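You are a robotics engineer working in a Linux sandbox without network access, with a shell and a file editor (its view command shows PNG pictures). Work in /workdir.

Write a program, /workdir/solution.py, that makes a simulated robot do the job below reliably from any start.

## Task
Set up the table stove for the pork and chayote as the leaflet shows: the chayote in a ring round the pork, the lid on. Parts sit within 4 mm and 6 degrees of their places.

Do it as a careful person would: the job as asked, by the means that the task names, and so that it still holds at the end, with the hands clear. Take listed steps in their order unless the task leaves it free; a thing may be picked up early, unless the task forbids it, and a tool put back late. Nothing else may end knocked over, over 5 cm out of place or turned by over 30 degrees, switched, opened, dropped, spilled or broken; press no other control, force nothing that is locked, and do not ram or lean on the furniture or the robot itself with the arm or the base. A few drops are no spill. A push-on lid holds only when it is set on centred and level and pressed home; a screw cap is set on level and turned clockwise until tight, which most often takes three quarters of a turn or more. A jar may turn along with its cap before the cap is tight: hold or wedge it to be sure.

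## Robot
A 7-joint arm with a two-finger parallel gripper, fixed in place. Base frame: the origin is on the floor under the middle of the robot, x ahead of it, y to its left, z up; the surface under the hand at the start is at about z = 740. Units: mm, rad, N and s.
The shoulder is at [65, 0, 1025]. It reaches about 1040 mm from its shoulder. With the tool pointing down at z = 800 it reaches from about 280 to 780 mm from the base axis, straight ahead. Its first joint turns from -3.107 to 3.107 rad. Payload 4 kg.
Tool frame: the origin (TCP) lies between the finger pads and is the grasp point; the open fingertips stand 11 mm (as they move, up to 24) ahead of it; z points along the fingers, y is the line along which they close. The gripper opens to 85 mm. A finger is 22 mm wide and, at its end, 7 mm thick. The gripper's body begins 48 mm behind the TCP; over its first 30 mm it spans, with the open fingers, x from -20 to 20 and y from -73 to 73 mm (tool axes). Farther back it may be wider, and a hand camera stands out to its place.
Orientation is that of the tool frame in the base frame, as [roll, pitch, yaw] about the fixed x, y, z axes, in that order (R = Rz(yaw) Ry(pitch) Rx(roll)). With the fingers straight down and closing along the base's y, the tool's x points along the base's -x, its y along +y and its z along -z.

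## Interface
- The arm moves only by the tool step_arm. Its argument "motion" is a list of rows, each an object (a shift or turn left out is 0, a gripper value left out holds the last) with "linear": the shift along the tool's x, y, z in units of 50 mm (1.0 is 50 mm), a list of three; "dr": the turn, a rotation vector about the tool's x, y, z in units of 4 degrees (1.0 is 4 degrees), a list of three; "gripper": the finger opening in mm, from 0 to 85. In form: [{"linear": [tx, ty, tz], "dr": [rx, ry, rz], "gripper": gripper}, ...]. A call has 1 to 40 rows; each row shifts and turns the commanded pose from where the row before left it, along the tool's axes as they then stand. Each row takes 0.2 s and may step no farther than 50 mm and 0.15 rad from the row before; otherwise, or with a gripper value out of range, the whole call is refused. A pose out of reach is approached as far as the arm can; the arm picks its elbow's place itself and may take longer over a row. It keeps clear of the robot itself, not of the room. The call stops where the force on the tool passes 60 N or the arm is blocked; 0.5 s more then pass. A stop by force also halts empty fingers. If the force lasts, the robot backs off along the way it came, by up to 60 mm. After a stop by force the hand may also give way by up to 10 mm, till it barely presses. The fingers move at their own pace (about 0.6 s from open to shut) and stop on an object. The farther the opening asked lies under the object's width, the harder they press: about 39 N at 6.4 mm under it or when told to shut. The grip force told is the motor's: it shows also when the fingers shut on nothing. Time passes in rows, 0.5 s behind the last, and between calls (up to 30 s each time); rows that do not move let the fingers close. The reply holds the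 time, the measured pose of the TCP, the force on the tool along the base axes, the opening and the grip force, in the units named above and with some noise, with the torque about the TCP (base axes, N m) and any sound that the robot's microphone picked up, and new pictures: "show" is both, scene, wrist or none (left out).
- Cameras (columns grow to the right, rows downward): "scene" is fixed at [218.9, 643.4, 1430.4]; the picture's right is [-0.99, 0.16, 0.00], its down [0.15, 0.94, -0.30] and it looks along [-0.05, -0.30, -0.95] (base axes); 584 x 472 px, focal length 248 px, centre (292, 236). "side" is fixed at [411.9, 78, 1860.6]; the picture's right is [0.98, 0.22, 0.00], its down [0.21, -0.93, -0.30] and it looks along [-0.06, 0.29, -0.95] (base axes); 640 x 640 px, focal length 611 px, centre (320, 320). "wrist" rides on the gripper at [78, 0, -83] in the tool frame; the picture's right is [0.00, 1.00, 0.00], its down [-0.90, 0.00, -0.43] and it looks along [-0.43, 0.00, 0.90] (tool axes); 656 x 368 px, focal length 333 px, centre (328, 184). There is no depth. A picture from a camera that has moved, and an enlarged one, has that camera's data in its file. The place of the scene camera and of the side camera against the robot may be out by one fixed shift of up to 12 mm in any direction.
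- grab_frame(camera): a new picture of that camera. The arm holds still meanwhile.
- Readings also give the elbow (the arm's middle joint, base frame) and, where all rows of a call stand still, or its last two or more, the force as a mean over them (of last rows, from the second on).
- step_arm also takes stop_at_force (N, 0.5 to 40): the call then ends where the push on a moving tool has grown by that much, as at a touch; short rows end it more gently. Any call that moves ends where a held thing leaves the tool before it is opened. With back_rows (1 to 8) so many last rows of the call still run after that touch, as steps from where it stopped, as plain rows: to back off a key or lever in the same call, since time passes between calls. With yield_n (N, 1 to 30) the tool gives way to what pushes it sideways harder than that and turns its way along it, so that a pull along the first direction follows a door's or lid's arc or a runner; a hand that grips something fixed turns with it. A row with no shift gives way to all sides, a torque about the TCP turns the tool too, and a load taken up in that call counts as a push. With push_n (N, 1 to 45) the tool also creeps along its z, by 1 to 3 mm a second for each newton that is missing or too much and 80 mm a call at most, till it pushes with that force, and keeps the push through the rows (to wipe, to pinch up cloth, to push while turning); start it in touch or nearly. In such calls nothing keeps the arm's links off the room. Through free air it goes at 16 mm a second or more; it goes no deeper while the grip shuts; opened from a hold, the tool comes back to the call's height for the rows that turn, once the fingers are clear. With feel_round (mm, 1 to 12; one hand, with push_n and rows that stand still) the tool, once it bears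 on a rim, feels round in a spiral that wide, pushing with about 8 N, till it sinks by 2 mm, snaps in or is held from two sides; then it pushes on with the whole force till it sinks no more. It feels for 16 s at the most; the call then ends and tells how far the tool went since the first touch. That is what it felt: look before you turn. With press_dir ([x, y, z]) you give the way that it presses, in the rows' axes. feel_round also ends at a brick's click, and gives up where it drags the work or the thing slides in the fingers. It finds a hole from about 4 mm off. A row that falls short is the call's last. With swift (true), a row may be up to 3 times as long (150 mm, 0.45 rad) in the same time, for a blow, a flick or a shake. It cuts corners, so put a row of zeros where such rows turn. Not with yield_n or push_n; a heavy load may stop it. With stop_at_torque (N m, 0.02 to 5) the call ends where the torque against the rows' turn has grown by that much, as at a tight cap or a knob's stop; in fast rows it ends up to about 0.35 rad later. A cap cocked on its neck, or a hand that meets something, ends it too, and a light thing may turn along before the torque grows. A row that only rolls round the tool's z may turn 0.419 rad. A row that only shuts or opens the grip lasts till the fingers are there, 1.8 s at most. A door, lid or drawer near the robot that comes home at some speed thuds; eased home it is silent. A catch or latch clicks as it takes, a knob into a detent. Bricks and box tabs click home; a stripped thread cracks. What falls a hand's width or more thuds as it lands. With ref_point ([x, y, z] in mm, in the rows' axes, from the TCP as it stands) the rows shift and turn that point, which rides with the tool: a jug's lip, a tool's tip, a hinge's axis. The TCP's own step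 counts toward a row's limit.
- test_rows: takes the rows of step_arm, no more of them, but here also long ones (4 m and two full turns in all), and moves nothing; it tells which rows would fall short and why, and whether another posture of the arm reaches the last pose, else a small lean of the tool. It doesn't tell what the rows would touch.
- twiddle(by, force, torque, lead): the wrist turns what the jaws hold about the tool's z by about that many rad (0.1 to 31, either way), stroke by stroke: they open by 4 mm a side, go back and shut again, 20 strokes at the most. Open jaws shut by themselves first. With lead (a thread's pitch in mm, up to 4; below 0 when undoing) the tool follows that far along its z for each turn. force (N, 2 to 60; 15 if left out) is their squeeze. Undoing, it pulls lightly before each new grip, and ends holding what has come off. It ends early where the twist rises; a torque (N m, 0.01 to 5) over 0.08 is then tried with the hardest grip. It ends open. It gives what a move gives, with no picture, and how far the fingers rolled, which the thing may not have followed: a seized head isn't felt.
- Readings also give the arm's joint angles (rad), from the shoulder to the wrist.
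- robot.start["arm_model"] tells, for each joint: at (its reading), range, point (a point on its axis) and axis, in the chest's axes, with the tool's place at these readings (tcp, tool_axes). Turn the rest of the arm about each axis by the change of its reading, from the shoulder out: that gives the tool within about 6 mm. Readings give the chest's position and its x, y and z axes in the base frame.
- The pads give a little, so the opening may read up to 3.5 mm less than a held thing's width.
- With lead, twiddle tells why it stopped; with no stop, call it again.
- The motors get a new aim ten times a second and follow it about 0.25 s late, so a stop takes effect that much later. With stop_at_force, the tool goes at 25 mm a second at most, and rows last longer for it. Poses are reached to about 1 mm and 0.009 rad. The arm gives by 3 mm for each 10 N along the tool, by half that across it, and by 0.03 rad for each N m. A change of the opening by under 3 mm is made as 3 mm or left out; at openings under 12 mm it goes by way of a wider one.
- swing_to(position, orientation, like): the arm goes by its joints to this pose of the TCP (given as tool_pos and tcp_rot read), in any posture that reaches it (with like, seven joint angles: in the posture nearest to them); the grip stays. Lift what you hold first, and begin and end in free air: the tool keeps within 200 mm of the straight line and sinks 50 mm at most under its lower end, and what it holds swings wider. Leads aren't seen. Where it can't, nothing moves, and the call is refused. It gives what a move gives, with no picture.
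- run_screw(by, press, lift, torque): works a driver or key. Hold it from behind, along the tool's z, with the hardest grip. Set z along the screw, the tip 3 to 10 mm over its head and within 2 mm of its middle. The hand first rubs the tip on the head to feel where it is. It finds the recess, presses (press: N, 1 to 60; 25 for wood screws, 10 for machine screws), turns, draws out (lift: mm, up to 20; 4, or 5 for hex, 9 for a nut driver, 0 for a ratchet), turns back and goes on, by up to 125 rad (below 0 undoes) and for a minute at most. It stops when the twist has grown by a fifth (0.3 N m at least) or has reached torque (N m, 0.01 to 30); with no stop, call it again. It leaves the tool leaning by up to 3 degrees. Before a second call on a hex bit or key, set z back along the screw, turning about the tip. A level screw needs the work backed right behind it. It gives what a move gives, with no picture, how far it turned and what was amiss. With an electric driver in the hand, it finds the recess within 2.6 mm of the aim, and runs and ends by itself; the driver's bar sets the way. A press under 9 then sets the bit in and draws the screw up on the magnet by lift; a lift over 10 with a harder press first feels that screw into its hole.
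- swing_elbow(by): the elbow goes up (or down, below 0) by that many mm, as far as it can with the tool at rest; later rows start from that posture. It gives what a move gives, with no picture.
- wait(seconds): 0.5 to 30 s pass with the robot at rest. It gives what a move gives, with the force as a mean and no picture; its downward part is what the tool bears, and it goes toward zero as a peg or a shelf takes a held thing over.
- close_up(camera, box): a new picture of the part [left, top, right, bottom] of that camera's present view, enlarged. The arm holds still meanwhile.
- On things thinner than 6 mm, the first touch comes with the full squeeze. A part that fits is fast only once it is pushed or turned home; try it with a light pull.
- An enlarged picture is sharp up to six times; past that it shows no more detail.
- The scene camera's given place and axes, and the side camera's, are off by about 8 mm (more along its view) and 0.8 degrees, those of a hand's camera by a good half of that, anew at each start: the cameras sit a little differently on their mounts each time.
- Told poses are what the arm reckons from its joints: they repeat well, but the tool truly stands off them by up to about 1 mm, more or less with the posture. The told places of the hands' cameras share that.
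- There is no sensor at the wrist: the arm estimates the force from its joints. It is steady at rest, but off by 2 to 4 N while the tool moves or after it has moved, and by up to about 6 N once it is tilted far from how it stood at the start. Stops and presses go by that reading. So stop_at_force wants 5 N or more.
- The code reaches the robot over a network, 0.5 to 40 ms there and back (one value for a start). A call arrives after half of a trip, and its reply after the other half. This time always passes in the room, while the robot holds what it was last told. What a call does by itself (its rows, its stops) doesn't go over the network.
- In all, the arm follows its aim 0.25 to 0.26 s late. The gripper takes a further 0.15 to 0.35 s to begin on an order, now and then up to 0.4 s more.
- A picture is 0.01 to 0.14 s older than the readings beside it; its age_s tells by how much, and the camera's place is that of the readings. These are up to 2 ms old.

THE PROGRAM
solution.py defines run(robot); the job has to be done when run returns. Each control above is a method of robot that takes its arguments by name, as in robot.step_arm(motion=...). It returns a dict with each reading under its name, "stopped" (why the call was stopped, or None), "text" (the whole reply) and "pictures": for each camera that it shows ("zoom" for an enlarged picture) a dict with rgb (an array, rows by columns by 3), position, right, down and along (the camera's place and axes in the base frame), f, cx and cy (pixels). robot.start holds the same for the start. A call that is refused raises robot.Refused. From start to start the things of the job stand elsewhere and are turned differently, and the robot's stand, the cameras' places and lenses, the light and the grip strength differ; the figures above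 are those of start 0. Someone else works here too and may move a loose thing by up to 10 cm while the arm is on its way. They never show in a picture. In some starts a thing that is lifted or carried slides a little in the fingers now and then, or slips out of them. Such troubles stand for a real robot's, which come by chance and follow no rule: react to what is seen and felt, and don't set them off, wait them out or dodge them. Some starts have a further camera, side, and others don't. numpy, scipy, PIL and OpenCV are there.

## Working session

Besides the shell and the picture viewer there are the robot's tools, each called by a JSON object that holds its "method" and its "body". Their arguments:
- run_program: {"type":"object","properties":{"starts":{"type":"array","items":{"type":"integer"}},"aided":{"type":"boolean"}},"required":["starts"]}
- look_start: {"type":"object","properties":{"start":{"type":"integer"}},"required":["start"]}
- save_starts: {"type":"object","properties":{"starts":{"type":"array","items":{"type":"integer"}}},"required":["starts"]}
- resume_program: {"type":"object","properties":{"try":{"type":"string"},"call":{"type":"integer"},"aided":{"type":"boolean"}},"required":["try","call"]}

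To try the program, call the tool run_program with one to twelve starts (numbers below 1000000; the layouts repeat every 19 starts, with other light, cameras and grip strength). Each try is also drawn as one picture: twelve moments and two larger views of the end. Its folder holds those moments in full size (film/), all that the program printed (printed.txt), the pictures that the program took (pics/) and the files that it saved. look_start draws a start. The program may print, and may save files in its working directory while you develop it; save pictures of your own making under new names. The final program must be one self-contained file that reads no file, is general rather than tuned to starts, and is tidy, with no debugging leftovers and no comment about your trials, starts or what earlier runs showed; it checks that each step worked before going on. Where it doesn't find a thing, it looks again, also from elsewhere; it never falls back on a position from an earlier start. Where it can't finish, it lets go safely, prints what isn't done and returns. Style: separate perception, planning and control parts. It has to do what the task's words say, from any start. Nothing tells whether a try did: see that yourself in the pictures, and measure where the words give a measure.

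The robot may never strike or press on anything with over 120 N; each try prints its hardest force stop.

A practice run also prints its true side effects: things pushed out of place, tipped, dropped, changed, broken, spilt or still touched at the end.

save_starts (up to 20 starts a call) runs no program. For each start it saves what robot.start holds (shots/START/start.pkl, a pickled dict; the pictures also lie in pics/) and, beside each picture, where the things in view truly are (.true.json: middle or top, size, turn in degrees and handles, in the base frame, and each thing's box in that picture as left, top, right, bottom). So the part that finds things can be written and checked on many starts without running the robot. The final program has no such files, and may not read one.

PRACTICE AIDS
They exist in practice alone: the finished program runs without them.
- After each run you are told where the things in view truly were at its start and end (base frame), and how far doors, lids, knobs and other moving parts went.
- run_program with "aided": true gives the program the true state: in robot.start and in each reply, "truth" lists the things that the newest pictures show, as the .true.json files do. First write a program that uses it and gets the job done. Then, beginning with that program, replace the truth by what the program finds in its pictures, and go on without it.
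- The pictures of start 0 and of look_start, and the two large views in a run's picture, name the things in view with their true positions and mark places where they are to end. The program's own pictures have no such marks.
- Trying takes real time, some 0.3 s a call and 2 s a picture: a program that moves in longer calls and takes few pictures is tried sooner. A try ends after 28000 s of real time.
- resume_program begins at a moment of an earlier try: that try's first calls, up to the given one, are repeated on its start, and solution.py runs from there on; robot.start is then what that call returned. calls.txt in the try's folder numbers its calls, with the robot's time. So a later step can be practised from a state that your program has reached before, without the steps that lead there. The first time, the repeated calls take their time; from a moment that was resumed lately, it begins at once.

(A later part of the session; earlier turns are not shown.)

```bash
    def _execute(self, plan, onto_stove):
        """Runs a transfer and measures what came of it; tells whether the part was set down."""
        thing, source, was_loose = plan.thing, plan.thing.pose, not plan.thing.placed
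        try:
            done = self.hand.transfer(plan)
        except Slipped:
            last_seen = self.arm.pose[:3, 3]
            self.arm.open(plan.grasp.opening)
            self.hand.withdraw()
            self.scene.things.remove(thing)
            self.eyes.search(thing.kind, last_seen)
            return False
        except (Blocked, Moved):
            self.hand.let_go()
            return False
        if not done:
            self.eyes.inspect_stove()
            return False
        height = thing.kind.bottom(source)
        if was_loose and tilt(source) < 1 and abs(height - self.scene.table - BOARD) < 2.5 \
                and thing.kind not in (CARTRIDGE, COVER):
            self.scene.level_spots.append(np.r_[source[:2, 3], self.scene.table + BOARD])
        thing.placed = onto_stove
        if onto_stove and thing.kind.soft:
            self.eyes.inspect_food(apply(self.scene.stove.pose, (HOB, 0, PAN_FLOOR + 12)), 90)
        elif onto_stove:
            self._inspect(thing)
        return True


def run(robot):
    job = Job(robot)
    try:
        job.run()
    except (Unfinished, Blocked, robot.Refused) as reason:
        job.hand.let_go()
        print(f"Not done: {', '.join(kind.name for kind in job.to_do)} ({reason}).")
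    else:
        print("The stove is set up; each part was measured in its place.")
E
cat > trace.py <<'E'
# ---- dev trace
np.set_printoptions(suppress=True,precision=1,linewidth=200)
KN={'table stove':(STOVE,(0,-7,44)),'gas cartridge':(CARTRIDGE,(0,0,0)),'cartridge cover':(COVER,(0,0,32)),'stove pan support':(SUPPORT,(0,0,21)),'brass burner head':(BURNER,(0,0,8)),'small deep pan':(PAN,(0,-67.5,31)),'raw chayote piece':(CHAYOTE,(0,0,0)),'pork collar piece':(PORK,(0,0,0))}
def terr(kind,pose):
    truth=TRUTH[0] or []
    c=[(norm(apply(pose,KN[t['name']][1])-t['centre']),i) for i,t in enumerate(truth) if t['name'] in KN and KN[t['name']][0] is kind]
    if not c: return ''
    t=truth[min(c)[1]]; d=apply(pose,KN[t['name']][1])-t['centre']; p=kind.period
    return 'ERR %s yaw %.1f tilt %.0f/%d'%(d.round(1),(heading(pose[:,0])-t['yaw']+p/2)%p-p/2,tilt(pose),t['tilt'])
def ps(p): return 'None' if p is None else '%s y%.1f t%.1f'%(p[:3,3].round(1),heading(p[:,0]),tilt(p))
def say(*a): print('#%d'%(len(LOG)-1),*a)
LAST={}; JOB=[None]
def hook(owner,name,after=None,before=None,tag=False):
    f=owner[name] if isinstance(owner,dict) else getattr(owner,name)
    def g(*a,**k):
        old=TAG[0]
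        if tag: TAG[0]=name
        if before: before(*a,**k)
        t0=time.process_time()
        try: r=f(*a,**k)
        except Exception as e:
            if tag: say('!!',name,'raised',repr(e),LOG[-1].get('stopped'),LOG[-1].get('finger_gap'),LOG[-1].get('gripper_force'))
            raise
        finally: TAG[0]=old
        LAST['cpu']=time.process_time()-t0
        if after: after(r,*a,**k)
        return r
    if isinstance(owner,dict): owner[name]=g
    else: setattr(owner,name,g)
def keep(): LOG[-1]['scene']=[(t.kind.name,t.pose,t.placed) for t in JOB[0].scene.things]; LOG[-1]['cal']=(JOB[0].eyes.calibration.seat,JOB[0].eyes.calibration.gains); LOG[-1]['spots']=list(JOB[0].scene.level_spots)
G=globals()
hook(G,'fit',lambda r,*a,**k:LAST.update(share=r[1],pose=r[0]))
hook(G,'levelled',lambda r,*a,**k:(LAST.update(share=r[1]),LAST.setdefault('shares',[]).append(int(100*r[1]))))
hook(G,'find_food',lambda r,kind,*a:(say('  find_food',kind.name,'%.2f'%r[1],ps(r[0]),terr(kind,r[0]) if r[0] is not None else ''),LAST.update(shares=LAST.pop('s0'))),lambda *a:LAST.update(s0=list(LAST.get('shares',[]))))
hook(G,'best_fit',lambda r,*a:LAST.update(best=r[1]))
hook(G,'find_part',lambda r,kind,*a:say('  find_part',kind.name,'%.2f'%LAST['best'],ps(r),terr(kind,r) if r is not None else ''))
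hook(G,'plan_transfer',lambda r,sc,t,g:say('  NOPLAN',t.kind.name,ps(t.pose),len(g),'%.1fs'%LAST['cpu']) if r is None else None,lambda *a:keep())
hook(G,'plan_put',lambda r,sc,t,hold,g,goals,pl:say('  put change',None if r is None else step_between(pl,r),'hold',terr(t.kind,JOB[0].arm.pose@hold)))
hook(Job,'run',None,lambda j:JOB.__setitem__(0,j))
hook(Eyes,'_calibrate',lambda r,e,p:say('calibrate',r,'%.2f'%LAST['share'],step_between(Calibration().seat,e.calibration.seat).round(2).tolist(),ps(LAST['pose']),terr(STOVE,LAST['pose'])),tag=True)
hook(Eyes,'sweep',tag=True)
hook(Eyes,'search',None,lambda e,k,near=None:(keep(),say('!! search',k.name,near)),tag=True)
hook(Eyes,'inspect_stove',lambda r,e:say('!! stove',ps(e.scene.stove.pose)),tag=True)
hook(Eyes,'inspect',lambda r,e,t:say(' inspect' if r else '!! inspect LOST',t.kind.name,LAST['shares'],ps(t.pose),terr(t.kind,t.pose)),lambda *a:(keep(),LAST.update(shares=[])),tag=True)
hook(Eyes,'inspect_food',None,lambda *a:(keep(),LAST.update(shares=[])),tag=True)
hook(Eyes,'glance',lambda r,e,t,v:say('  glance',t.kind.name[:7],'%.2f'%LAST['share'],step_between(t.pose,LAST['pose'])),lambda *a:keep())
hook(Arm,'close',lambda r,a,g:say('  close %.1f ->'%g,a.gap,a.squeeze))
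hook(Hand,'_set_down',lambda r,h,t,put:say('  set_down' if r else '!! set_down FAILED',h.arm.pose[:3,3]-put[:3,3],h.arm.gap,h.arm.squeeze,LOG[-1]['ft_force']))
hook(Hand,'transfer',lambda r,h,p:None if r else say('!! put back'),lambda h,p:say('TRANSFER',p.thing.kind.name,'cost %.1f/%.1f w %.1f open %.0f lean %.0f/%.0f reach %.0f/%.0f'%(p.cost,p.grasp.cost,p.grasp.width,p.grasp.opening,180-tilt(p.take),180-tilt(p.put),norm(wrist(p.take)),norm(wrist(p.put))),p.grasp.pose[:3,3],p.retreat),tag=True)
def _done(r,j,p,on):
    if r and on: say(' => misfit %.1f %.1f'%misfit(p.thing,p.goals[0][1]),(inv(p.goals[0][1])@p.thing.pose)[:3,3],terr(p.thing.kind,p.thing.pose),LAST['shares'],'' if p.thing in j.scene.things else '!! LOST')
hook(Job,'_execute',_done)
_run=run
@logged
def run(robot):
    _run(robot); j=JOB[0]; keep()
    say('END t',robot.last['t'],'cpu %.0f'%time.process_time(),'pics',sum(len(e['pictures']) for e in LOG))
E
python build.py logwrap.py trace.py; time python -c "
from off import *
for k in (CHAYOTE,PORK):
    G=sorted(grasps_of(k),key=lambda g:g.cost); print(len(G),[(round(g.cost,1),round(g.width,1),round(g.closing,1)) for g in G[:14:2]])
    print(sorted(round(g.width) for g in G)[::40])
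"
```

```text
624 [(0.0, np.float64(26.5), np.float64(22.2)), (0.2, np.float64(26.4), np.float64(22.1)), (0.9, np.float64(26.8), np.float64(22.5)), (0.9, np.float64(26.9), np.float64(22.6)), (1.0, np.float64(25.4), np.float64(21.1)), (1.1, np.float64(26.4), np.float64(22.1)), (1.1, np.float64(26.8), np.float64(22.5))]
[25, 26, 27, 28, 29, 29, 29, 29, 29, 29, 29, 33, 35, 36, 38, 40]
624 [(0.0, np.float64(35.8), np.float64(31.5)), (0.9, np.float64(35.8), np.float64(31.5)), (0.9, np.float64(35.8), np.float64(31.5)), (1.0, np.float64(35.8), np.float64(31.5)), (1.5, np.float64(35.8), np.float64(31.5)), (1.9, np.float64(35.8), np.float64(31.5)), (1.9, np.float64(35.8), np.float64(31.3))]
[27, 28, 28, 28, 28, 28, 28, 28, 35, 36, 36, 36, 36, 36, 36, 36]
real	0m0.682s
user	0m0.706s
sys	0m0.064s
```

```bash
cd /workdir; ls; ls dev dev/src runs; wc -l dev/src/*
```

```text
dev
pics
runs
shots
solution.py
start0
dev:
above.png
base.py
build.py
core.py
food.npz
food2.npz
leaf.png
leafr.png
lib.py
logwrap.py
m1.py
m2.py
m3.py
measure.py
mont.py
off.py
sol.py
src
stitch.py
t1.py
trace.py
x_survey.py

dev/src:
1_geometry.py
2_models.py
3_perception.py
4_planning.py
5_control.py
6_job.py

runs:
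002_start0
003_start1
004_start1
005_start16
006_start1
007_start3
008_start1
009_start1
010_start1
011_start1
012_start22
012_start33
  172 dev/src/1_geometry.py
  190 dev/src/2_models.py
  392 dev/src/3_perception.py
  348 dev/src/4_planning.py
  407 dev/src/5_control.py
  158 dev/src/6_job.py
 1667 total
```

```bash
cd /workdir/dev; cat src/1_geometry.py src/2_models.py
```

```text
"""Sets up the table stove as its leaflet shows.

Cartridge, cover, pan support, burner head, pan, eight chayote pieces in a ring, three pork
pieces inside it, lid. Each part is found with the hand camera, fitted with a model of its
outline, picked, checked in the hand, set down and measured again in its place.

Sections: geometry, models, perception, planning, control, job.
Lengths are in mm and angles in degrees unless a name says otherwise; a pose is a 4 x 4 matrix.
"""
from contextlib import suppress
from dataclasses import dataclass, field
from functools import cached_property, lru_cache
from itertools import product

import cv2
import numpy as np
from numpy.linalg import inv, norm
from scipy import ndimage
from scipy.spatial import ConvexHull
from scipy.spatial.transform import Rotation


# ======================================================================================
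# Geometry
# ======================================================================================

def frame(axes, origin):
    pose = np.eye(4)
    pose[:3, :3], pose[:3, 3] = axes, origin
    return pose


def shift(x=0.0, y=0.0, z=0.0):
    return frame(np.eye(3), (x, y, z))


def turn(x=0.0, y=0.0, z=0.0):
    """The turn by a rotation vector."""
    return frame(cv2.Rodrigues(np.radians([x, y, z]))[0], 0)


def upright(x, y, z, yaw=0.0):
    return shift(x, y, z) @ turn(z=yaw)


def apply(pose, points):
    return np.asarray(points, float) @ pose[:3, :3].T + pose[:3, 3]


def nudged(pose, step):
    """The pose after a step (shift, rotation vector) along its own axes."""
    return pose @ shift(*step[:3]) @ turn(*step[3:])


def step_between(start, end):
    change = inv(start) @ end
    return np.r_[change[:3, 3], Rotation.from_matrix(change[:3, :3]).as_rotvec(degrees=True)]


def apart(a, b):
    """Distance and angle between two poses."""
    step = step_between(a, b)
    return norm(step[:3]), norm(step[3:])


def tilt(pose):
    return np.degrees(np.arccos(np.clip(pose[2, 2], -1, 1)))


def heading(vector):
    return np.degrees(np.arctan2(vector[1], vector[0]))


def wrapped(angle):
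    return (angle + 180) % 360 - 180


def ramp(value, zero, one):
    return np.clip((value - zero) / (one - zero), 0, 1)


def box(x0, x1, y0, y1, z0, z1):
    return np.array(list(product((x0, x1), (y0, y1), (z0, z1))), float)


def bevelled_box(x0, x1, y0, y1, z0, z1, bevel):
    inset = bevel * np.array([[0, 0, 1, -1, 1, -1], [1, -1, 0, 0, 1, -1], [1, -1, 1, -1, 0, 0]])
    return np.vstack([box(*limits) for limits in inset + (x0, x1, y0, y1, z0, z1)])


def rectangle(x0, x1, y0, y1, z):
    return np.array([(x0, y0, z), (x1, y0, z), (x1, y1, z), (x0, y1, z)], float)


def circle(radius, z, x=0.0, sides=48):
    angles = np.arange(sides) * 2 * np.pi / sides
    return np.c_[x + radius * np.cos(angles), radius * np.sin(angles), np.full(sides, z)]


def lathe(profile, x=0.0, sides=32):
    return np.vstack([circle(radius, z, x, sides) for radius, z in profile])


def grid(xs, ys, z):
    return np.array(list(product(xs, ys, [z])), float)


class Body:
    """A union of convex solids, each given by its corners."""

    def __init__(self, solids):
        self.hulls = [ConvexHull(corners) for corners in solids]
        self.planes = [np.unique(hull.equations.round(4), axis=0) for hull in self.hulls]
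        self.corners = np.vstack(solids)

    def surface(self, spacing):
        """Points spread over the solids' faces."""
        points = [self.corners]
        for hull in self.hulls:
            for a, b, c in hull.points[hull.simplices]:
                n = int(np.ceil(max(norm(b - a), norm(c - a)) / spacing))
                i, j = np.nonzero(np.add.outer(np.arange(n + 1), np.arange(n + 1)) <= n)
                points.append(a + np.outer(i / n, b - a) + np.outer(j / n, c - a))
        points = np.vstack(points)
        cells = np.round(points / (0.7 * spacing)) @ (1e8, 1e4, 1)
        return points[np.unique(cells, return_index=True)[1]]

    def distance(self, points):
        """A lower bound of each point's distance from the body; negative inside."""
        return np.min([(points @ p[:, :3].T + p[:, 3]).max(-1) for p in self.planes], axis=0)

    def hides(self, points, eye, margin):
        """Which points the body, grown by the margin, hides from the eye."""
        hidden = np.zeros(len(points), bool)
        for planes in self.planes:
            at_point = points @ planes[:, :3].T + planes[:, 3] - margin
            fall = at_point - (planes[:, :3] @ eye + planes[:, 3] - margin)
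            crossing = at_point / np.where(abs(fall) < 1e-9, 1e-9, fall)
            enter = np.where(fall >= 0, crossing, 0).max(1, initial=0)
            leave = np.where(fall < 0, crossing, 1).min(1, initial=1)
            hidden |= enter < leave
        return hidden


class Outline:
    """Short pieces of edge that show in a picture: rims of convex solids, and sharp loops."""

    def __init__(self, solids, loops=(), spacing=5.0):
        edges = []
        for corners in solids:
            hull = ConvexHull(corners)
            for i, others in enumerate(hull.neighbors):
                for j in others[others > i]:
                    normals = hull.equations[[i, j], :3]
                    if normals[0] @ normals[1] < 0.9999:
                        a, b = corners[np.intersect1d(hull.simplices[i], hull.simplices[j])]
                        edges.append((a, b, normals))
        for loop in loops:
            edges += [(a, b, np.zeros((2, 3))) for a, b in zip(loop, np.roll(loop, 1, axis=0))]
        pieces = []
        for a, b, normals in edges:
            n = max(1, round(norm(b - a) / spacing))
            pieces += [(a + (b - a) * (k + 0.5) / n, (b - a) / n, *normals) for k in range(n)]
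        self.points, self.spans, self.left, self.right = np.swapaxes(pieces, 0, 1)

    def facing(self, eye):
        """Middles and spans of the pieces that are edges as seen from the eye."""
        sight = eye - self.points
        on_rim = (sight * self.left).sum(1) * (sight * self.right).sum(1) <= 0
        return self.points[on_rim], self.spans[on_rim]


# ======================================================================================
# Models: the parts, their places on the leaflet, the hand
# ======================================================================================

TABLE = 740.0       # rough height of the table; the stove's fit gives the exact one
BOARD = 10.0        # thickness of the boards that the parts lie on


@dataclass(frozen=True)
class Colour:
    hue: float          # Lab hue
    leeway: float       # how far the hue may differ
    strength: float     # least chroma, as a share of the lightness


@dataclass(eq=False)
class Kind:
    name: str
    body: Body
    outline: Outline
    face: float                     # height of what shows best from above
    colour: Colour = None
    paint: np.ndarray = None        # points that have the colour
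    period: float = 360.0           # the yaw after which it looks the same
    spin_axis: int = None           # the axis about which it is round
    lookalikes: list = ()           # turns after which it looks nearly the same
    fair_fit: float = 0.5           # share of its outline that close views have to show
    soft: bool = False

    @cached_property
    def cloud(self):
        return self.body.surface(2.5 if self.soft else 5.0)

    def bottom(self, pose):
        return apply(pose, self.body.corners)[:, 2].min()

    def resting(self, pose, height):
        """The pose, raised or lowered till its lowest point is at that height."""
        return shift(z=height - self.bottom(pose)) @ pose


TEAL = Colour(185, 40, 0.10)
HOB = -50.0         # x of the burner's axis in the stove's frame


def stove_kind():
    """Origin on the table; x towards the cartridge bay, y away from the knob."""
    housing, bay = box(-142.4, 42.4, -92.4, 92.4, 5.3, 80.1), box(30, 142, -92.4, 92.4, 5.3, 32.5)
    fittings = [box(80, 112, -83.7, -70, 30, 55.5), box(-10, 30, -106.5, -92, 22, 62),
                lathe([(14.2, 70), (14.2, 87)], HOB, 12)]
    loops = [rectangle(-142.4, 42.4, -92.4, 92.4, 80.1), circle(72.3, 80.1, HOB, 72),
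             circle(14.2, 86, HOB, 24), rectangle(80, 112, -83.7, -70, 55.5)]
    paint = grid(range(-130, 140, 12), range(-80, 81, 16), 81)
    return Kind("stove", Body([housing, bay] + fittings), Outline([housing, bay], loops), 80,
                TEAL, paint, lookalikes=[upright(HOB, 0, 0, a) @ shift(-HOB) for a in (90, 180, 270)])


def cartridge_kind():
    """Origin in the middle; the valve points along -y."""
    lying = turn(x=-90)
    profiles = ([(32.8, 65.2), (33.3, 57.6), (33.3, -31.6), (27.8, -42.1), (16.4, -49)],
                [(16, -49), (16, -54.2)], [(2.8, -54.2), (2.8, -65)])
    solids = [apply(lying, lathe(profile)) for profile in profiles]
    bands = [apply(lying, circle(33.3, y, sides=32)) for y in (-27, 3, 27.5, 57.6)]
    paint = grid(range(-24, 25, 6), (-21, -15, -9, -3, 34, 40, 46, 52), 25)
    return Kind("gas cartridge", Body(solids), Outline(solids, bands), 18, Colour(57, 16, 0.55),
                paint, spin_axis=1, lookalikes=[turn(z=180)])


def cover_kind():
    """Origin in the middle of its lower edge; the grip bar is on the +x side."""
    solids = [box(-48.8, 48.8, -92.3, 92.3, 0, 49.5), bevelled_box(12, 26, -25, 25, 48.5, 65, 2)]
    loops = [rectangle(-48.8, 48.8, -92.3, 92.3, 49.5)]
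    paint = grid(range(-40, 41, 8), range(-80, 81, 8), 49.5)
    paint = paint[(abs(paint[:, 0] - 19) > 14) | (abs(paint[:, 1]) > 30)]
    return Kind("cartridge cover", Body(solids), Outline(solids, loops), 49.5, TEAL, paint,
                lookalikes=[turn(z=180)])


def support_kind():
    """Origin under the middle of the ring; the arms lie on the diagonals."""
    foot = [(r, y, z) for y in (-2.9, 2.9) for r, z in ((51, 5.6), (68, 5.6), (68, 34), (40, 34))]
    solids = [apply(turn(z=yaw), piece) for yaw in range(45, 360, 90)
              for piece in (box(40, 85.6, -2.9, 2.9, 33, 41.5), foot)]
    solids.append(lathe([(70.9, 0), (70.9, 5.6)], sides=64))
    return Kind("pan support", Body(solids), Outline(solids, [circle(30.3, 5.6)], 4), 8,
                period=90, lookalikes=[turn(z=a) for a in range(10, 90, 10)], fair_fit=0.38)


def burner_kind():
    solids = [lathe([(26.8, 0), (27.5, 11), (27.5, 13), (24.6, 16)])]
    paint = lathe([(7, 16), (14, 16), (21, 16)], sides=12)
    return Kind("burner head", Body(solids), Outline(solids, [circle(24.6, 16, sides=32)]), 13,
                Colour(82, 20, 0.55), paint, period=1, spin_axis=2)


def pan_kind():
    """Origin under the middle of the bowl; the handle points along -y."""
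    profile = [(91.5, 0), (101.4, 9.2), (110, 62)]
    section = [(r, 0, z) for r, z in profile + [(107, 62)]]
    wall = [np.vstack([apply(turn(z=yaw + side), section) for side in (0, 15)])
            for yaw in range(0, 360, 15)]
    handle = [bevelled_box(-13.5, 13.5, -244, -133, 44, 61, 3), box(-10.7, 10.7, -133, -108, 45, 54)]
    floor = lathe([(91.5, 0), (95, 4.5)], sides=24)
    outline = Outline([lathe(profile, sides=96)] + handle, [circle(110, 62, sides=96)])
    return Kind("pan", Body(wall + handle + [floor]), outline, 60)


def lid_kind():
    knob = lathe([(15.1, 38.3), (17.6, 40.8), (17.6, 49.7), (15.1, 52.2)])
    dome = lathe([(104, 0), (112, 6), (112, 10.4), (100, 11.1), (55, 22), (10, 26)], sides=24)
    loops = [circle(112, 10.4, sides=96), circle(100.6, 11.1, sides=96)]
    glass = dome[norm(dome[:, :2], axis=1) < 101]
    rim = dome[norm(dome[:, :2], axis=1) > 101]
    return Kind("lid", Body([knob, glass, rim]), Outline([knob], loops), 10, period=1, spin_axis=2)


def food_kind(name, corners, colour):
    """Origin in the middle; x along the piece."""
    solids = [np.array(corners)]
    return Kind(name, Body(solids), Outline(solids, spacing=2.0), 0, colour, soft=True)


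STOVE, CARTRIDGE, COVER, SUPPORT = stove_kind(), cartridge_kind(), cover_kind(), support_kind()
BURNER, PAN, LID = burner_kind(), pan_kind(), lid_kind()
CHAYOTE = food_kind("chayote piece", [
    (-19.5, -14.0, -13.4), (20.7, -16.0, -13.4), (15.0, 12.9, -13.4), (-15.4, 15.2, -13.4),
    (-13.7, -10.9, 13.0), (6.4, -12.1, 9.6), (15.1, -3.8, 7.2), (12.6, 9.4, 6.5),
    (-11.2, 10.1, 10.9)], Colour(117, 22, 0.13))
PORK = food_kind("pork piece", [
    (-17.2, -8.2, 5.5), (-18.0, 10.4, -5.2), (-18.5, 9.3, 3.8), (17.9, -8.1, -4.5),
    (18.2, -10.3, 5.5), (14.5, 11.5, -2.0), (16.3, 8.7, 5.7), (-12.2, -12.8, -5.9),
    (-13.6, -12.4, 4.0), (-14.3, 11.4, -6.1), (-8.6, 13.3, 5.1), (11.9, -13.9, -6.9),
    (16.7, -12.0, 5.4), (10.2, 13.3, -5.4), (10.3, 13.2, 4.8), (-16.3, -11.1, -5.7),
    (-10.3, -11.2, 7.8), (-13.2, 10.0, -8.2), (-12.5, 9.0, 6.9), (16.8, -10.8, -6.0),
    (12.1, -10.6, 8.2), (15.0, 10.2, -8.2), (14.8, 11.4, 3.2), (0.7, 14.2, 0.3),
    (1.8, -14.0, 4.0), (0.0, 0.0, 8.5), (17.3, 4.1, 3.1), (-18.4, 1.7, 0.8),
    (-12.0, -9.0, -8.2), (12.0, -10.0, -8.2)], Colour(18, 30, 0.17))

PAN_PLACE = upright(HOB, 0, 112, -50)
PAN_FLOOR = 117.0


def ring(kind, radius, angles):
    return [kind.resting(upright(HOB, 0, 0, a) @ upright(radius, 0, 0, 90), PAN_FLOOR + 0.4)
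            for a in angles]


# The leaflet's steps: each kind of part with its places in the stove's frame.
STEPS = [
    (CARTRIDGE, [upright(96, -1, 45)]),
    (COVER, [upright(93.5, 0, 33.7)]),
    (SUPPORT, [upright(HOB, 0, 70)]),
    (BURNER, [upright(HOB, 0, 85)]),
    (PAN, [PAN_PLACE]),
    (CHAYOTE, ring(CHAYOTE, 67.7, (90, 135, 45, 180, 0, 225, 315, 270))),
    (PORK, ring(PORK, 27.0, (90, 210, 330))),
    (LID, [upright(HOB, 0, 168.5)]),
]

SHOULDER = np.array([60.0, 0.0, 1025.0])
UPPER_ARM, FOREARM, HAND_LENGTH = 421.0, 314.0, 310.0
DOWN = turn(x=180)                                              # fingers down, camera ahead
CAMERA = shift(77, 0, -83) @ turn(y=-25.5) @ turn(z=90)         # roughly, in the tool's frame


def fingertip(gap):
    """How far the fingertips stand ahead of the tool's origin."""
    return np.sqrt(57 ** 2 - (gap / 2 - 5.2) ** 2) - 32.3


@lru_cache(maxsize=None)
def fingers(gap):
    """Both fingers with their links, in the tool's frame."""
    y, z = gap / 2, fingertip(gap)
    link = np.radians(34) - np.arcsin((y - 5.2) / 57)
    joint_y, joint_z = 30.6 + 31.7 * np.cos(link), -83 + 31.7 * np.sin(link)
    pad = [(y, z), (y + 7.5, z), (y + 13, z - 6), (y + 15, z - 40), (y, z - 40)]
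    knuckle = [(y + 2, z - 37), (y + 15, z - 37), (y + 29, z - 45), (y + 32, z - 50),
               (joint_y + 7, joint_z), (joint_y + 4, joint_z - 9), (25, -90), (8, -75)]
    return Body([np.array([(x, side * a, b) for a, b in section for x in (-half, half)])
                 for side in (-1, 1) for section, half in ((pad, 11), (knuckle, 18))])


PALM = Body([
    box(-20, 20, -35, 35, -80, -60), box(-38, 38, -42, 42, -145, -78),
    box(-66, -30, -28, 28, -155, -95), box(30, 80, -50, 50, -195, -135),
    apply(CAMERA, box(-22, 22, -22, 22, -32, 0)), lathe([(48, -135), (52, -340)], sides=10)])
```

```bash
cd /workdir/dev; cat src/3_perception.py
```

```text
# ======================================================================================
# Perception
# ======================================================================================

FAR, NEAR = (9, 6, 4, 2.5, 1.5, 1), (3, 2, 1.2, 0.8)    # how far edges are sought, pass by pass


@dataclass(eq=False)
class Thing:
    kind: Kind
    pose: np.ndarray
    placed: bool = False
    failed_grasps: list = field(default_factory=list)

    @property
    def origin(self):
        return self.pose[:3, 3]

    @property
    def corners(self):
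        return apply(self.pose, self.kind.body.corners)

    def distance(self, points):
        return self.kind.body.distance(apply(inv(self.pose), points))


@dataclass
class Calibration:
    """What the camera's data do not tell: its true seat on the hand and its colour cast."""
    seat: np.ndarray = field(default_factory=lambda: shift(*CAMERA[:3, :3].T @ CAMERA[:3, 3]))
    gains: np.ndarray = field(default_factory=lambda: np.ones(3))

    def balance(self, views):
        """Takes the commonest of the greyish colours for grey."""
        pixels = np.vstack([view.rgb[::4, ::4].reshape(-1, 3) for view in views])
        logs = np.log(pixels[(pixels.min(1) > 70) & (pixels.max(1) < 245)].astype(float))
        tints, cast = logs - logs.mean(1, keepdims=True), np.zeros(3)
        for radius in (0.2, 0.14, 0.1, 0.07):
            greyish = tints[norm(tints - cast, axis=1) < radius]
            cast = np.median(greyish, axis=0) if len(greyish) else cast
        self.gains = np.exp(cast.min() - cast)


class View:
    """A picture of the hand camera, with the hand as it stood."""

    def __init__(self, picture, tool, gap, calibration):
        self.rgb, self.tool, self.calibration = np.asarray(picture["rgb"]), tool, calibration
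        self.fingers = fingers(round(np.clip(gap, 0, 85)))
        axes = np.array([picture["right"], picture["down"], picture["along"]]).T
        self.anchor = frame(Rotation.from_matrix(axes).as_matrix(), tool[:3, 3])
        self.focal, self.centre = picture["f"], np.array([picture["cx"], picture["cy"]]) - 0.5
        self.size = np.array(self.rgb.shape[1::-1])
        self._blurred = {}

    @property
    def camera(self):
        return self.anchor @ self.calibration.seat

    @property
    def eye(self):
        return self.camera[:3, 3]

    def project(self, points):
        local = apply(inv(self.camera), points)
        return local[..., :2] / np.maximum(local[..., 2:], 1) * self.focal + self.centre

    def scale(self, point):
        """Pixels per mm at the point."""
        return self.focal / max(30, apply(inv(self.camera), point)[2])

    def frames(self, points):
        pixels = self.project(points)
        return ((pixels > 3) & (pixels < self.size - 4)).all(-1)

    def sees(self, points, things=()):
        seen = self.frames(points)
        for body, pose in [(self.fingers, self.tool)] + [(t.kind.body, t.pose) for t in things]:
            back = inv(pose)
            seen[seen] = ~body.hides(apply(back, points[seen]), apply(back, self.eye), 0.5)
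        return seen

    def lab(self, blur):
        if blur not in self._blurred:
            balanced = (self.rgb * self.calibration.gains / 255).astype(np.float32)
            self._blurred[blur] = cv2.GaussianBlur(cv2.cvtColor(balanced, cv2.COLOR_RGB2Lab), (0, 0), blur)
        return self._blurred[blur]

    def likeness(self, colour):
        """0 to 1 for each pixel."""
        light, a, b = np.moveaxis(self.lab(0.8), 2, 0)
        off = abs(wrapped(np.degrees(np.arctan2(b, a)) - colour.hue))
        strength = np.hypot(a, b) / (light + 16) / colour.strength
        return ramp(off, colour.leeway + 4, colour.leeway - 4) * ramp(strength, 0.75, 1.25)

    @cached_property
    def unobstructed(self):
        mask = np.ones(self.rgb.shape[:2], np.float32)
        for hull in self.fingers.hulls:
            pixels = self.project(apply(self.tool, hull.points)).astype(np.int32)
            cv2.fillConvexPoly(mask, cv2.convexHull(pixels), 0)
        return cv2.erode(mask, np.ones((11, 11)), borderType=cv2.BORDER_CONSTANT, borderValue=0)


def sample(image, pixels, border=cv2.BORDER_REPLICATE):
    return cv2.remap(image, pixels.astype(np.float32), None, cv2.INTER_LINEAR, borderMode=border)


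class EdgeMatch:
    """For each visible piece of a part's outline, the likeliest edge near it in one view."""

    def __init__(self, view, points, spans, pose, reach):
        self.view, self.points = view, points
        pixels = view.project(apply(pose, points))
        along = view.project(apply(pose, points + spans)) - pixels
        self.scale = view.scale(apply(pose, points.mean(0)))
        self.lengths = norm(along, axis=1) / self.scale
        along /= norm(along, axis=1, keepdims=True) + 1e-9
        self.normals = along[:, ::-1] * (-1, 1)

        window = max(2.0, reach * self.scale)
        blur = 0.8 if window < 7 else 1.6 if window < 18 else 3.2
        stride = blur / 1.6
        offsets = stride * np.arange(-int(2 * window / stride) - 2, int(2 * window / stride) + 3)
        across = pixels[:, None] + self.normals[:, None] * offsets[:, None]
        profiles = np.mean([sample(view.lab(blur), across + along[:, None] * blur * k)
                            for k in (-3, -1, 1, 3)], axis=0) * (0.6, 1, 1)
        slopes = norm(profiles[:, 2:] - profiles[:, :-2], axis=2)
        before, at, after = slopes[:, :-2], slopes[:, 1:-1], slopes[:, 2:]
        merit = ((at > before) & (at >= after)) * np.sqrt(at) * np.exp(-0.5 * (offsets[2:-2] / window) ** 2)
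        best = np.arange(len(points)), merit.argmax(1)
        bend = np.minimum(before[best] - 2 * at[best] + after[best], -1e-6)
        found = offsets[2:-2][best[1]] + stride * np.clip((before[best] - after[best]) / (2 * bend), -1, 1)
        self.edges = pixels + self.normals * found[:, None]
        self.trust = ramp(at[best], 0.5, 2.5) * (merit[best] > 0)

    def misses(self, pose):
        pixels = self.view.project(apply(pose, self.points))
        return ((pixels - self.edges) * self.normals).sum(1) / self.scale

    def jacobian(self, pose):
        """How the misses change with a step of the part, and with one of the camera."""
        relative = inv(self.view.camera) @ pose
        local = apply(relative, self.points)
        pull = np.c_[self.normals, -(self.normals * local[:, :2]).sum(1) / local[:, 2]]
        pull *= self.view.focal / self.scale / local[:, 2:]
        own = pull @ relative[:3, :3]
        return np.c_[own, np.radians(np.cross(self.points, own)), -pull, -np.radians(np.cross(local, pull))]

    def found_length(self, pose):
        tolerance = max(0.6, 1.0 / self.scale)
        return self.lengths @ (self.trust * ramp(abs(self.misses(pose)), 1.5 * tolerance, 0.5 * tolerance))


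def match_edges(kind, pose, views, reach, others):
    matches = []
    for view in views:
        eye = apply(inv(pose), view.eye)
        points, spans = kind.outline.facing(eye)
        seen = view.sees(apply(pose, points), others)
        seen[seen] = ~kind.body.hides(points[seen], eye, -0.6)
        if seen.sum() >= 6:
            matches.append(EdgeMatch(view, points[seen], spans[seen], pose, reach))
    return matches


def fit(kind, guess, views, reaches=NEAR, others=(), spread=(20, 20, 10, 8, 8, 20), calibrate=False):
    """Moves the part's outline onto the views' edges; returns the pose and the share found.

    The spread tells how far the guess may be off. With calibrate, the camera's seat is fitted too.
    """
    calibration, first_seat = views[0].calibration, views[0].calibration.seat
    spread = np.r_[spread, np.repeat((6, 0.8) if calibrate else (1e-4, 1e-4), 3)]
    if kind.spin_axis is not None:
        spread[3 + kind.spin_axis] = 1e-4
    others = [thing for thing in others if thing.distance(guess[:3, 3]) < 170]
    pose, matches = guess, []
    for reach in reaches:
        matches = match_edges(kind, pose, views, reach, others)
        for _ in range(4):
            normal = np.diag(spread ** -2.0)
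            slope = normal @ np.r_[step_between(guess, pose), step_between(first_seat, calibration.seat)]
            for match in matches:
                misses, jacobian = match.misses(pose), match.jacobian(pose)
                noise = max(0.4 * reach, 0.5 / match.scale)
                weights = match.trust * match.lengths / 10 / (noise ** 2 + misses ** 2)
                normal += jacobian.T * weights @ jacobian
                slope += jacobian.T @ (weights * misses)
            step = -np.linalg.solve(normal, slope)
            pose = nudged(pose, step[:6])
            if calibrate:
                calibration.seat = nudged(calibration.seat, step[6:])
    visible = sum(match.lengths.sum() for match in matches)
    return pose, sum(match.found_length(pose) for match in matches) / (visible + 10)


def colour_share(kind, pose, views):
    """How much of the part shows its colour; 1 for a part that has none of its own."""
    if kind.colour is None:
        return 1.0
    points = apply(pose, 0.6 * kind.body.corners if kind.soft else kind.paint)
    shares = [sample(view.likeness(kind.colour), view.project(points[seen])[None])[0]
              for view in views for seen in [view.sees(points)] if seen.any()]
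    return np.concatenate(shares).mean() if shares else 0.0


class TopView:
    """The views laid onto a level plane."""
    CELL = 3.0

    def __init__(self, views, middle, radius, height):
        steps = np.arange(-radius, radius, self.CELL)
        x, y = np.meshgrid(middle[0] + steps, middle[1] + steps)
        self.points = np.dstack([x, y, np.full(x.shape, height)])
        self.views, self.pixels = views, [view.project(self.points) for view in views]
        self.weights = []
        for view, pixels in zip(views, self.pixels):
            steepness = (view.eye[2] - height) / norm(self.points - view.eye, axis=2)
            self.weights.append(sample(view.unobstructed, pixels, cv2.BORDER_CONSTANT) * steepness ** 8)

    def _blend(self, maps):
        total = sum(weight * image for weight, image in zip(self.weights, maps))
        return total / (sum(self.weights) + 1e-3)

    def likeness(self, colour):
        return self._blend([sample(view.likeness(colour), pixels)
                            for view, pixels in zip(self.views, self.pixels)]).astype(np.float32)

    def edges(self):
        """Edges as complex numbers whose angle is twice their normal's."""
        maps = []
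        for view, pixels in zip(self.views, self.pixels):
            dy, dx = np.gradient(sample(view.lab(0.8), pixels), axis=(0, 1))
            maps.append(((dx + 1j * dy) ** 2).sum(2) / ((dx ** 2 + dy ** 2).sum(2) + 16))
        return self._blend(maps)


def peaks(score, spacing, count):
    """Indices of the highest local maxima."""
    rows, columns = np.nonzero((score == ndimage.maximum_filter(score, spacing)) & (score > 0.05))
    order = np.argsort(-score[rows, columns])[:count]
    return list(zip(rows[order], columns[order]))


def rough_poses(kind, views, middle, radius, floor):
    """Where the part's outline and colour, as seen from above, agree best with the views."""
    lift = floor - kind.bottom(np.eye(4))
    top = TopView(views, middle, radius, lift + kind.face)
    eye = np.array([0, 0, 3000.0])
    points, spans = kind.outline.facing(eye)
    seen = ~kind.body.hides(points, eye, -0.6)
    points, along = points[seen], spans[seen, 0] + 1j * spans[seen, 1]
    normals = -along ** 2 / (abs(along) + 1e-9) / abs(along).sum()
    edges = top.edges()
    likeness = top.likeness(kind.colour) if kind.colour else None
    half = int(1.3 * norm(points[:, :2], axis=1).max() / top.CELL) + 4

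    def agreement(image, spots, weights, yaw):
        kernel = np.zeros((2 * half + 1, 2 * half + 1), np.float32)
        x, y, _ = np.round(apply(turn(z=yaw), spots) / top.CELL).astype(int).T + half
        np.add.at(kernel, (y, x), weights)
        return cv2.filter2D(image.astype(np.float32), -1, cv2.GaussianBlur(kernel, (0, 0), 0.8),
                            borderType=cv2.BORDER_CONSTANT)

    best, best_yaw = np.zeros(edges.shape), np.zeros(edges.shape)
    for yaw in np.arange(0, kind.period, 4):
        turned = normals * np.exp(2j * np.radians(yaw))
        score = (agreement(edges.real, points, turned.real, yaw)
                 + agreement(edges.imag, points, turned.imag, yaw))
        if kind.colour:
            weights = np.r_[np.full(len(kind.paint), 0.6 / len(kind.paint)),
                            np.full(len(points), -0.4 / len(points))]
            score += agreement(likeness, np.vstack([kind.paint, 1.3 * points]), weights, yaw)
        best_yaw[score > best], best = yaw, np.maximum(best, score)
    return [upright(*top.points[cell][:2], lift, best_yaw[cell]) for cell in peaks(best, 15, 6)]


def best_fit(kind, guesses, views, others):
    best, best_rank = (None, 0.0), 0.0
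    for guess in guesses:
        pose, share = fit(kind, guess, views, FAR, others)
        coloured = colour_share(kind, pose, views)
        if coloured > 0.25 and share * (1 + coloured) > best_rank:
            best, best_rank = (pose, share), share * (1 + coloured)
    return best


def levelled(kind, pose, share, views, others):
    """The fit of the part lying level, if that explains the views about as well."""
    if tilt(pose) < 14:
        guess = upright(*pose[:3, 3], heading(pose[:, 0]))
        level, level_share = fit(kind, guess, views, NEAR, others, (20, 20, 10, 0.01, 0.01, 20))
        if level_share > share - (0.07 if kind.soft else 0.02):
            return level, max(share, level_share)
    return pose, share


def is_free(kind, pose, others):
    """Whether the part could lie there beside the other things."""
    core = apply(pose, 0.6 * kind.cloud[::40] + 0.4 * kind.cloud.mean(0))
    return all((thing.distance(core) < -2).mean() < 0.15 for thing in others)


def find_part(kind, views, middle, radius, floors, others):
    """A rough pose of a rigid part, or None."""
    guesses = [pose for floor in floors for pose in rough_poses(kind, views, middle, radius, floor)
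               if is_free(kind, pose, others)]
    pose, share = best_fit(kind, guesses, views, others)
    return pose if share > 0.75 * kind.fair_fit else None


def food_spots(kind, views, middle, radius, floor):
    """Middles of the patches that have a food's colour and about its size."""
    top = TopView(views, middle, radius, floor + 12)
    likeness = top.likeness(kind.colour)
    score = cv2.GaussianBlur(likeness, (0, 0), 3) - cv2.GaussianBlur(likeness, (0, 0), 14)
    return [top.points[cell] for cell in peaks(score, 9, 24) if score[cell] > 0.3]


class Silhouettes:
    """A food's patches of colour in some close views, as maps of the distance from their borders."""

    def __init__(self, kind, views, middle):
        self.kind, self.views, self.maps = kind, views, []
        for view in views:
            mask = (view.likeness(kind.colour) > 0.5).astype(np.uint8)
            mask = cv2.morphologyEx(mask, cv2.MORPH_CLOSE, np.ones((5, 5)))
            holes, _ = ndimage.label(mask == 0)
            mask[np.bincount(holes.ravel())[holes] < 120 * view.scale(middle) ** 2] = 1
            mask = cv2.morphologyEx(mask, cv2.MORPH_OPEN, np.ones((5, 5)))
            distance = (cv2.distanceTransform(1 - mask, cv2.DIST_L2, 5)
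                        - cv2.distanceTransform(mask, cv2.DIST_L2, 5))
            distance = cv2.GaussianBlur(np.clip(distance, -200, 200), (0, 0), 1.5)
            dy, dx = np.gradient(distance)
            self.maps.append(np.dstack([distance / np.float32(view.scale(middle)), dx, dy]))

    def settle(self, rotations, origin):
        """Fits a piece from each of many orientations at once; returns the poses, best first."""
        origins = np.tile(origin, (len(rotations), 1))
        directions = circle(1, 0, sides=14)[:, :2]
        for softness in (8, 6, 4, 3, 2, 2, 1.5, 1.5):
            corners = self.kind.body.corners @ rotations.transpose(0, 2, 1)
            normal, slope = np.diag([1, 1, 1, 60 * softness, 60 * softness, 30 * softness]), 0
            cost = length = 0
            for view, distances in zip(self.views, self.maps):
                outermost = (view.project(corners + origins[:, None]) @ directions.T).argmax(1)
                a = np.take_along_axis(corners, outermost[..., None], 1)
                sides = np.roll(a, 1, axis=1) - a
                rim = np.concatenate([a + t * sides for t in (0.1, 0.5, 0.9)], axis=1)
                lengths = np.tile(norm(sides @ view.camera[:3, :2], axis=2), 3)
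                found = sample(distances, view.project(rim + origins[:, None]))
                misses, pull = found[..., 0], found[..., 1:] @ view.camera[:3, :2].T
                jacobian = np.concatenate([pull, np.cross(rim, pull)], axis=2)
                weights = lengths / (1 + (misses / softness) ** 2)
                weighted = (jacobian * weights[..., None]).transpose(0, 2, 1)
                normal, slope = normal + weighted @ jacobian, slope + weighted @ misses[..., None]
                cost, length = cost + (weights * misses ** 2).sum(1), length + lengths.sum(1)
            steps = -np.linalg.solve(normal, slope)[..., 0]
            origins = origins + steps[:, :3]
            rotations = Rotation.from_rotvec(steps[:, 3:]).as_matrix() @ rotations
        return [frame(rotations[k], origins[k]) for k in np.argsort(cost / length)]


def distinct(poses, count):
    kept = []
    for pose in poses:
        if len(kept) < count and all(apart(pose, other)[1] > 12 for other in kept):
            kept.append(pose)
    return kept


LEVEL_TURNS = np.array([turn(z=yaw)[:3, :3] for yaw in range(0, 360, 15)])
ALL_TURNS = Rotation.random(500, random_state=0).as_matrix()


def find_food(kind, views, spot, others):
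    """The pose of the piece at the spot, however it lies, and the share of its outline found."""
    silhouettes = Silhouettes(kind, views, spot)
    pose, share = None, 0.0
    for turns, count in ((LEVEL_TURNS, 4), (ALL_TURNS, 8)):
        for guess in distinct(silhouettes.settle(turns, spot), count):
            candidate, found = fit(kind, guess, views, NEAR, others)
            candidate, found = levelled(kind, candidate, found, views, others)
            found *= ramp(colour_share(kind, candidate, views), 0.3, 0.6)
            found -= 0.06 * tilt(candidate) / 180
            if found > share and is_free(kind, candidate, others):
                pose, share = candidate, found
        if share > 0.78 and tilt(pose) < 5:
            break
    return pose, share
```

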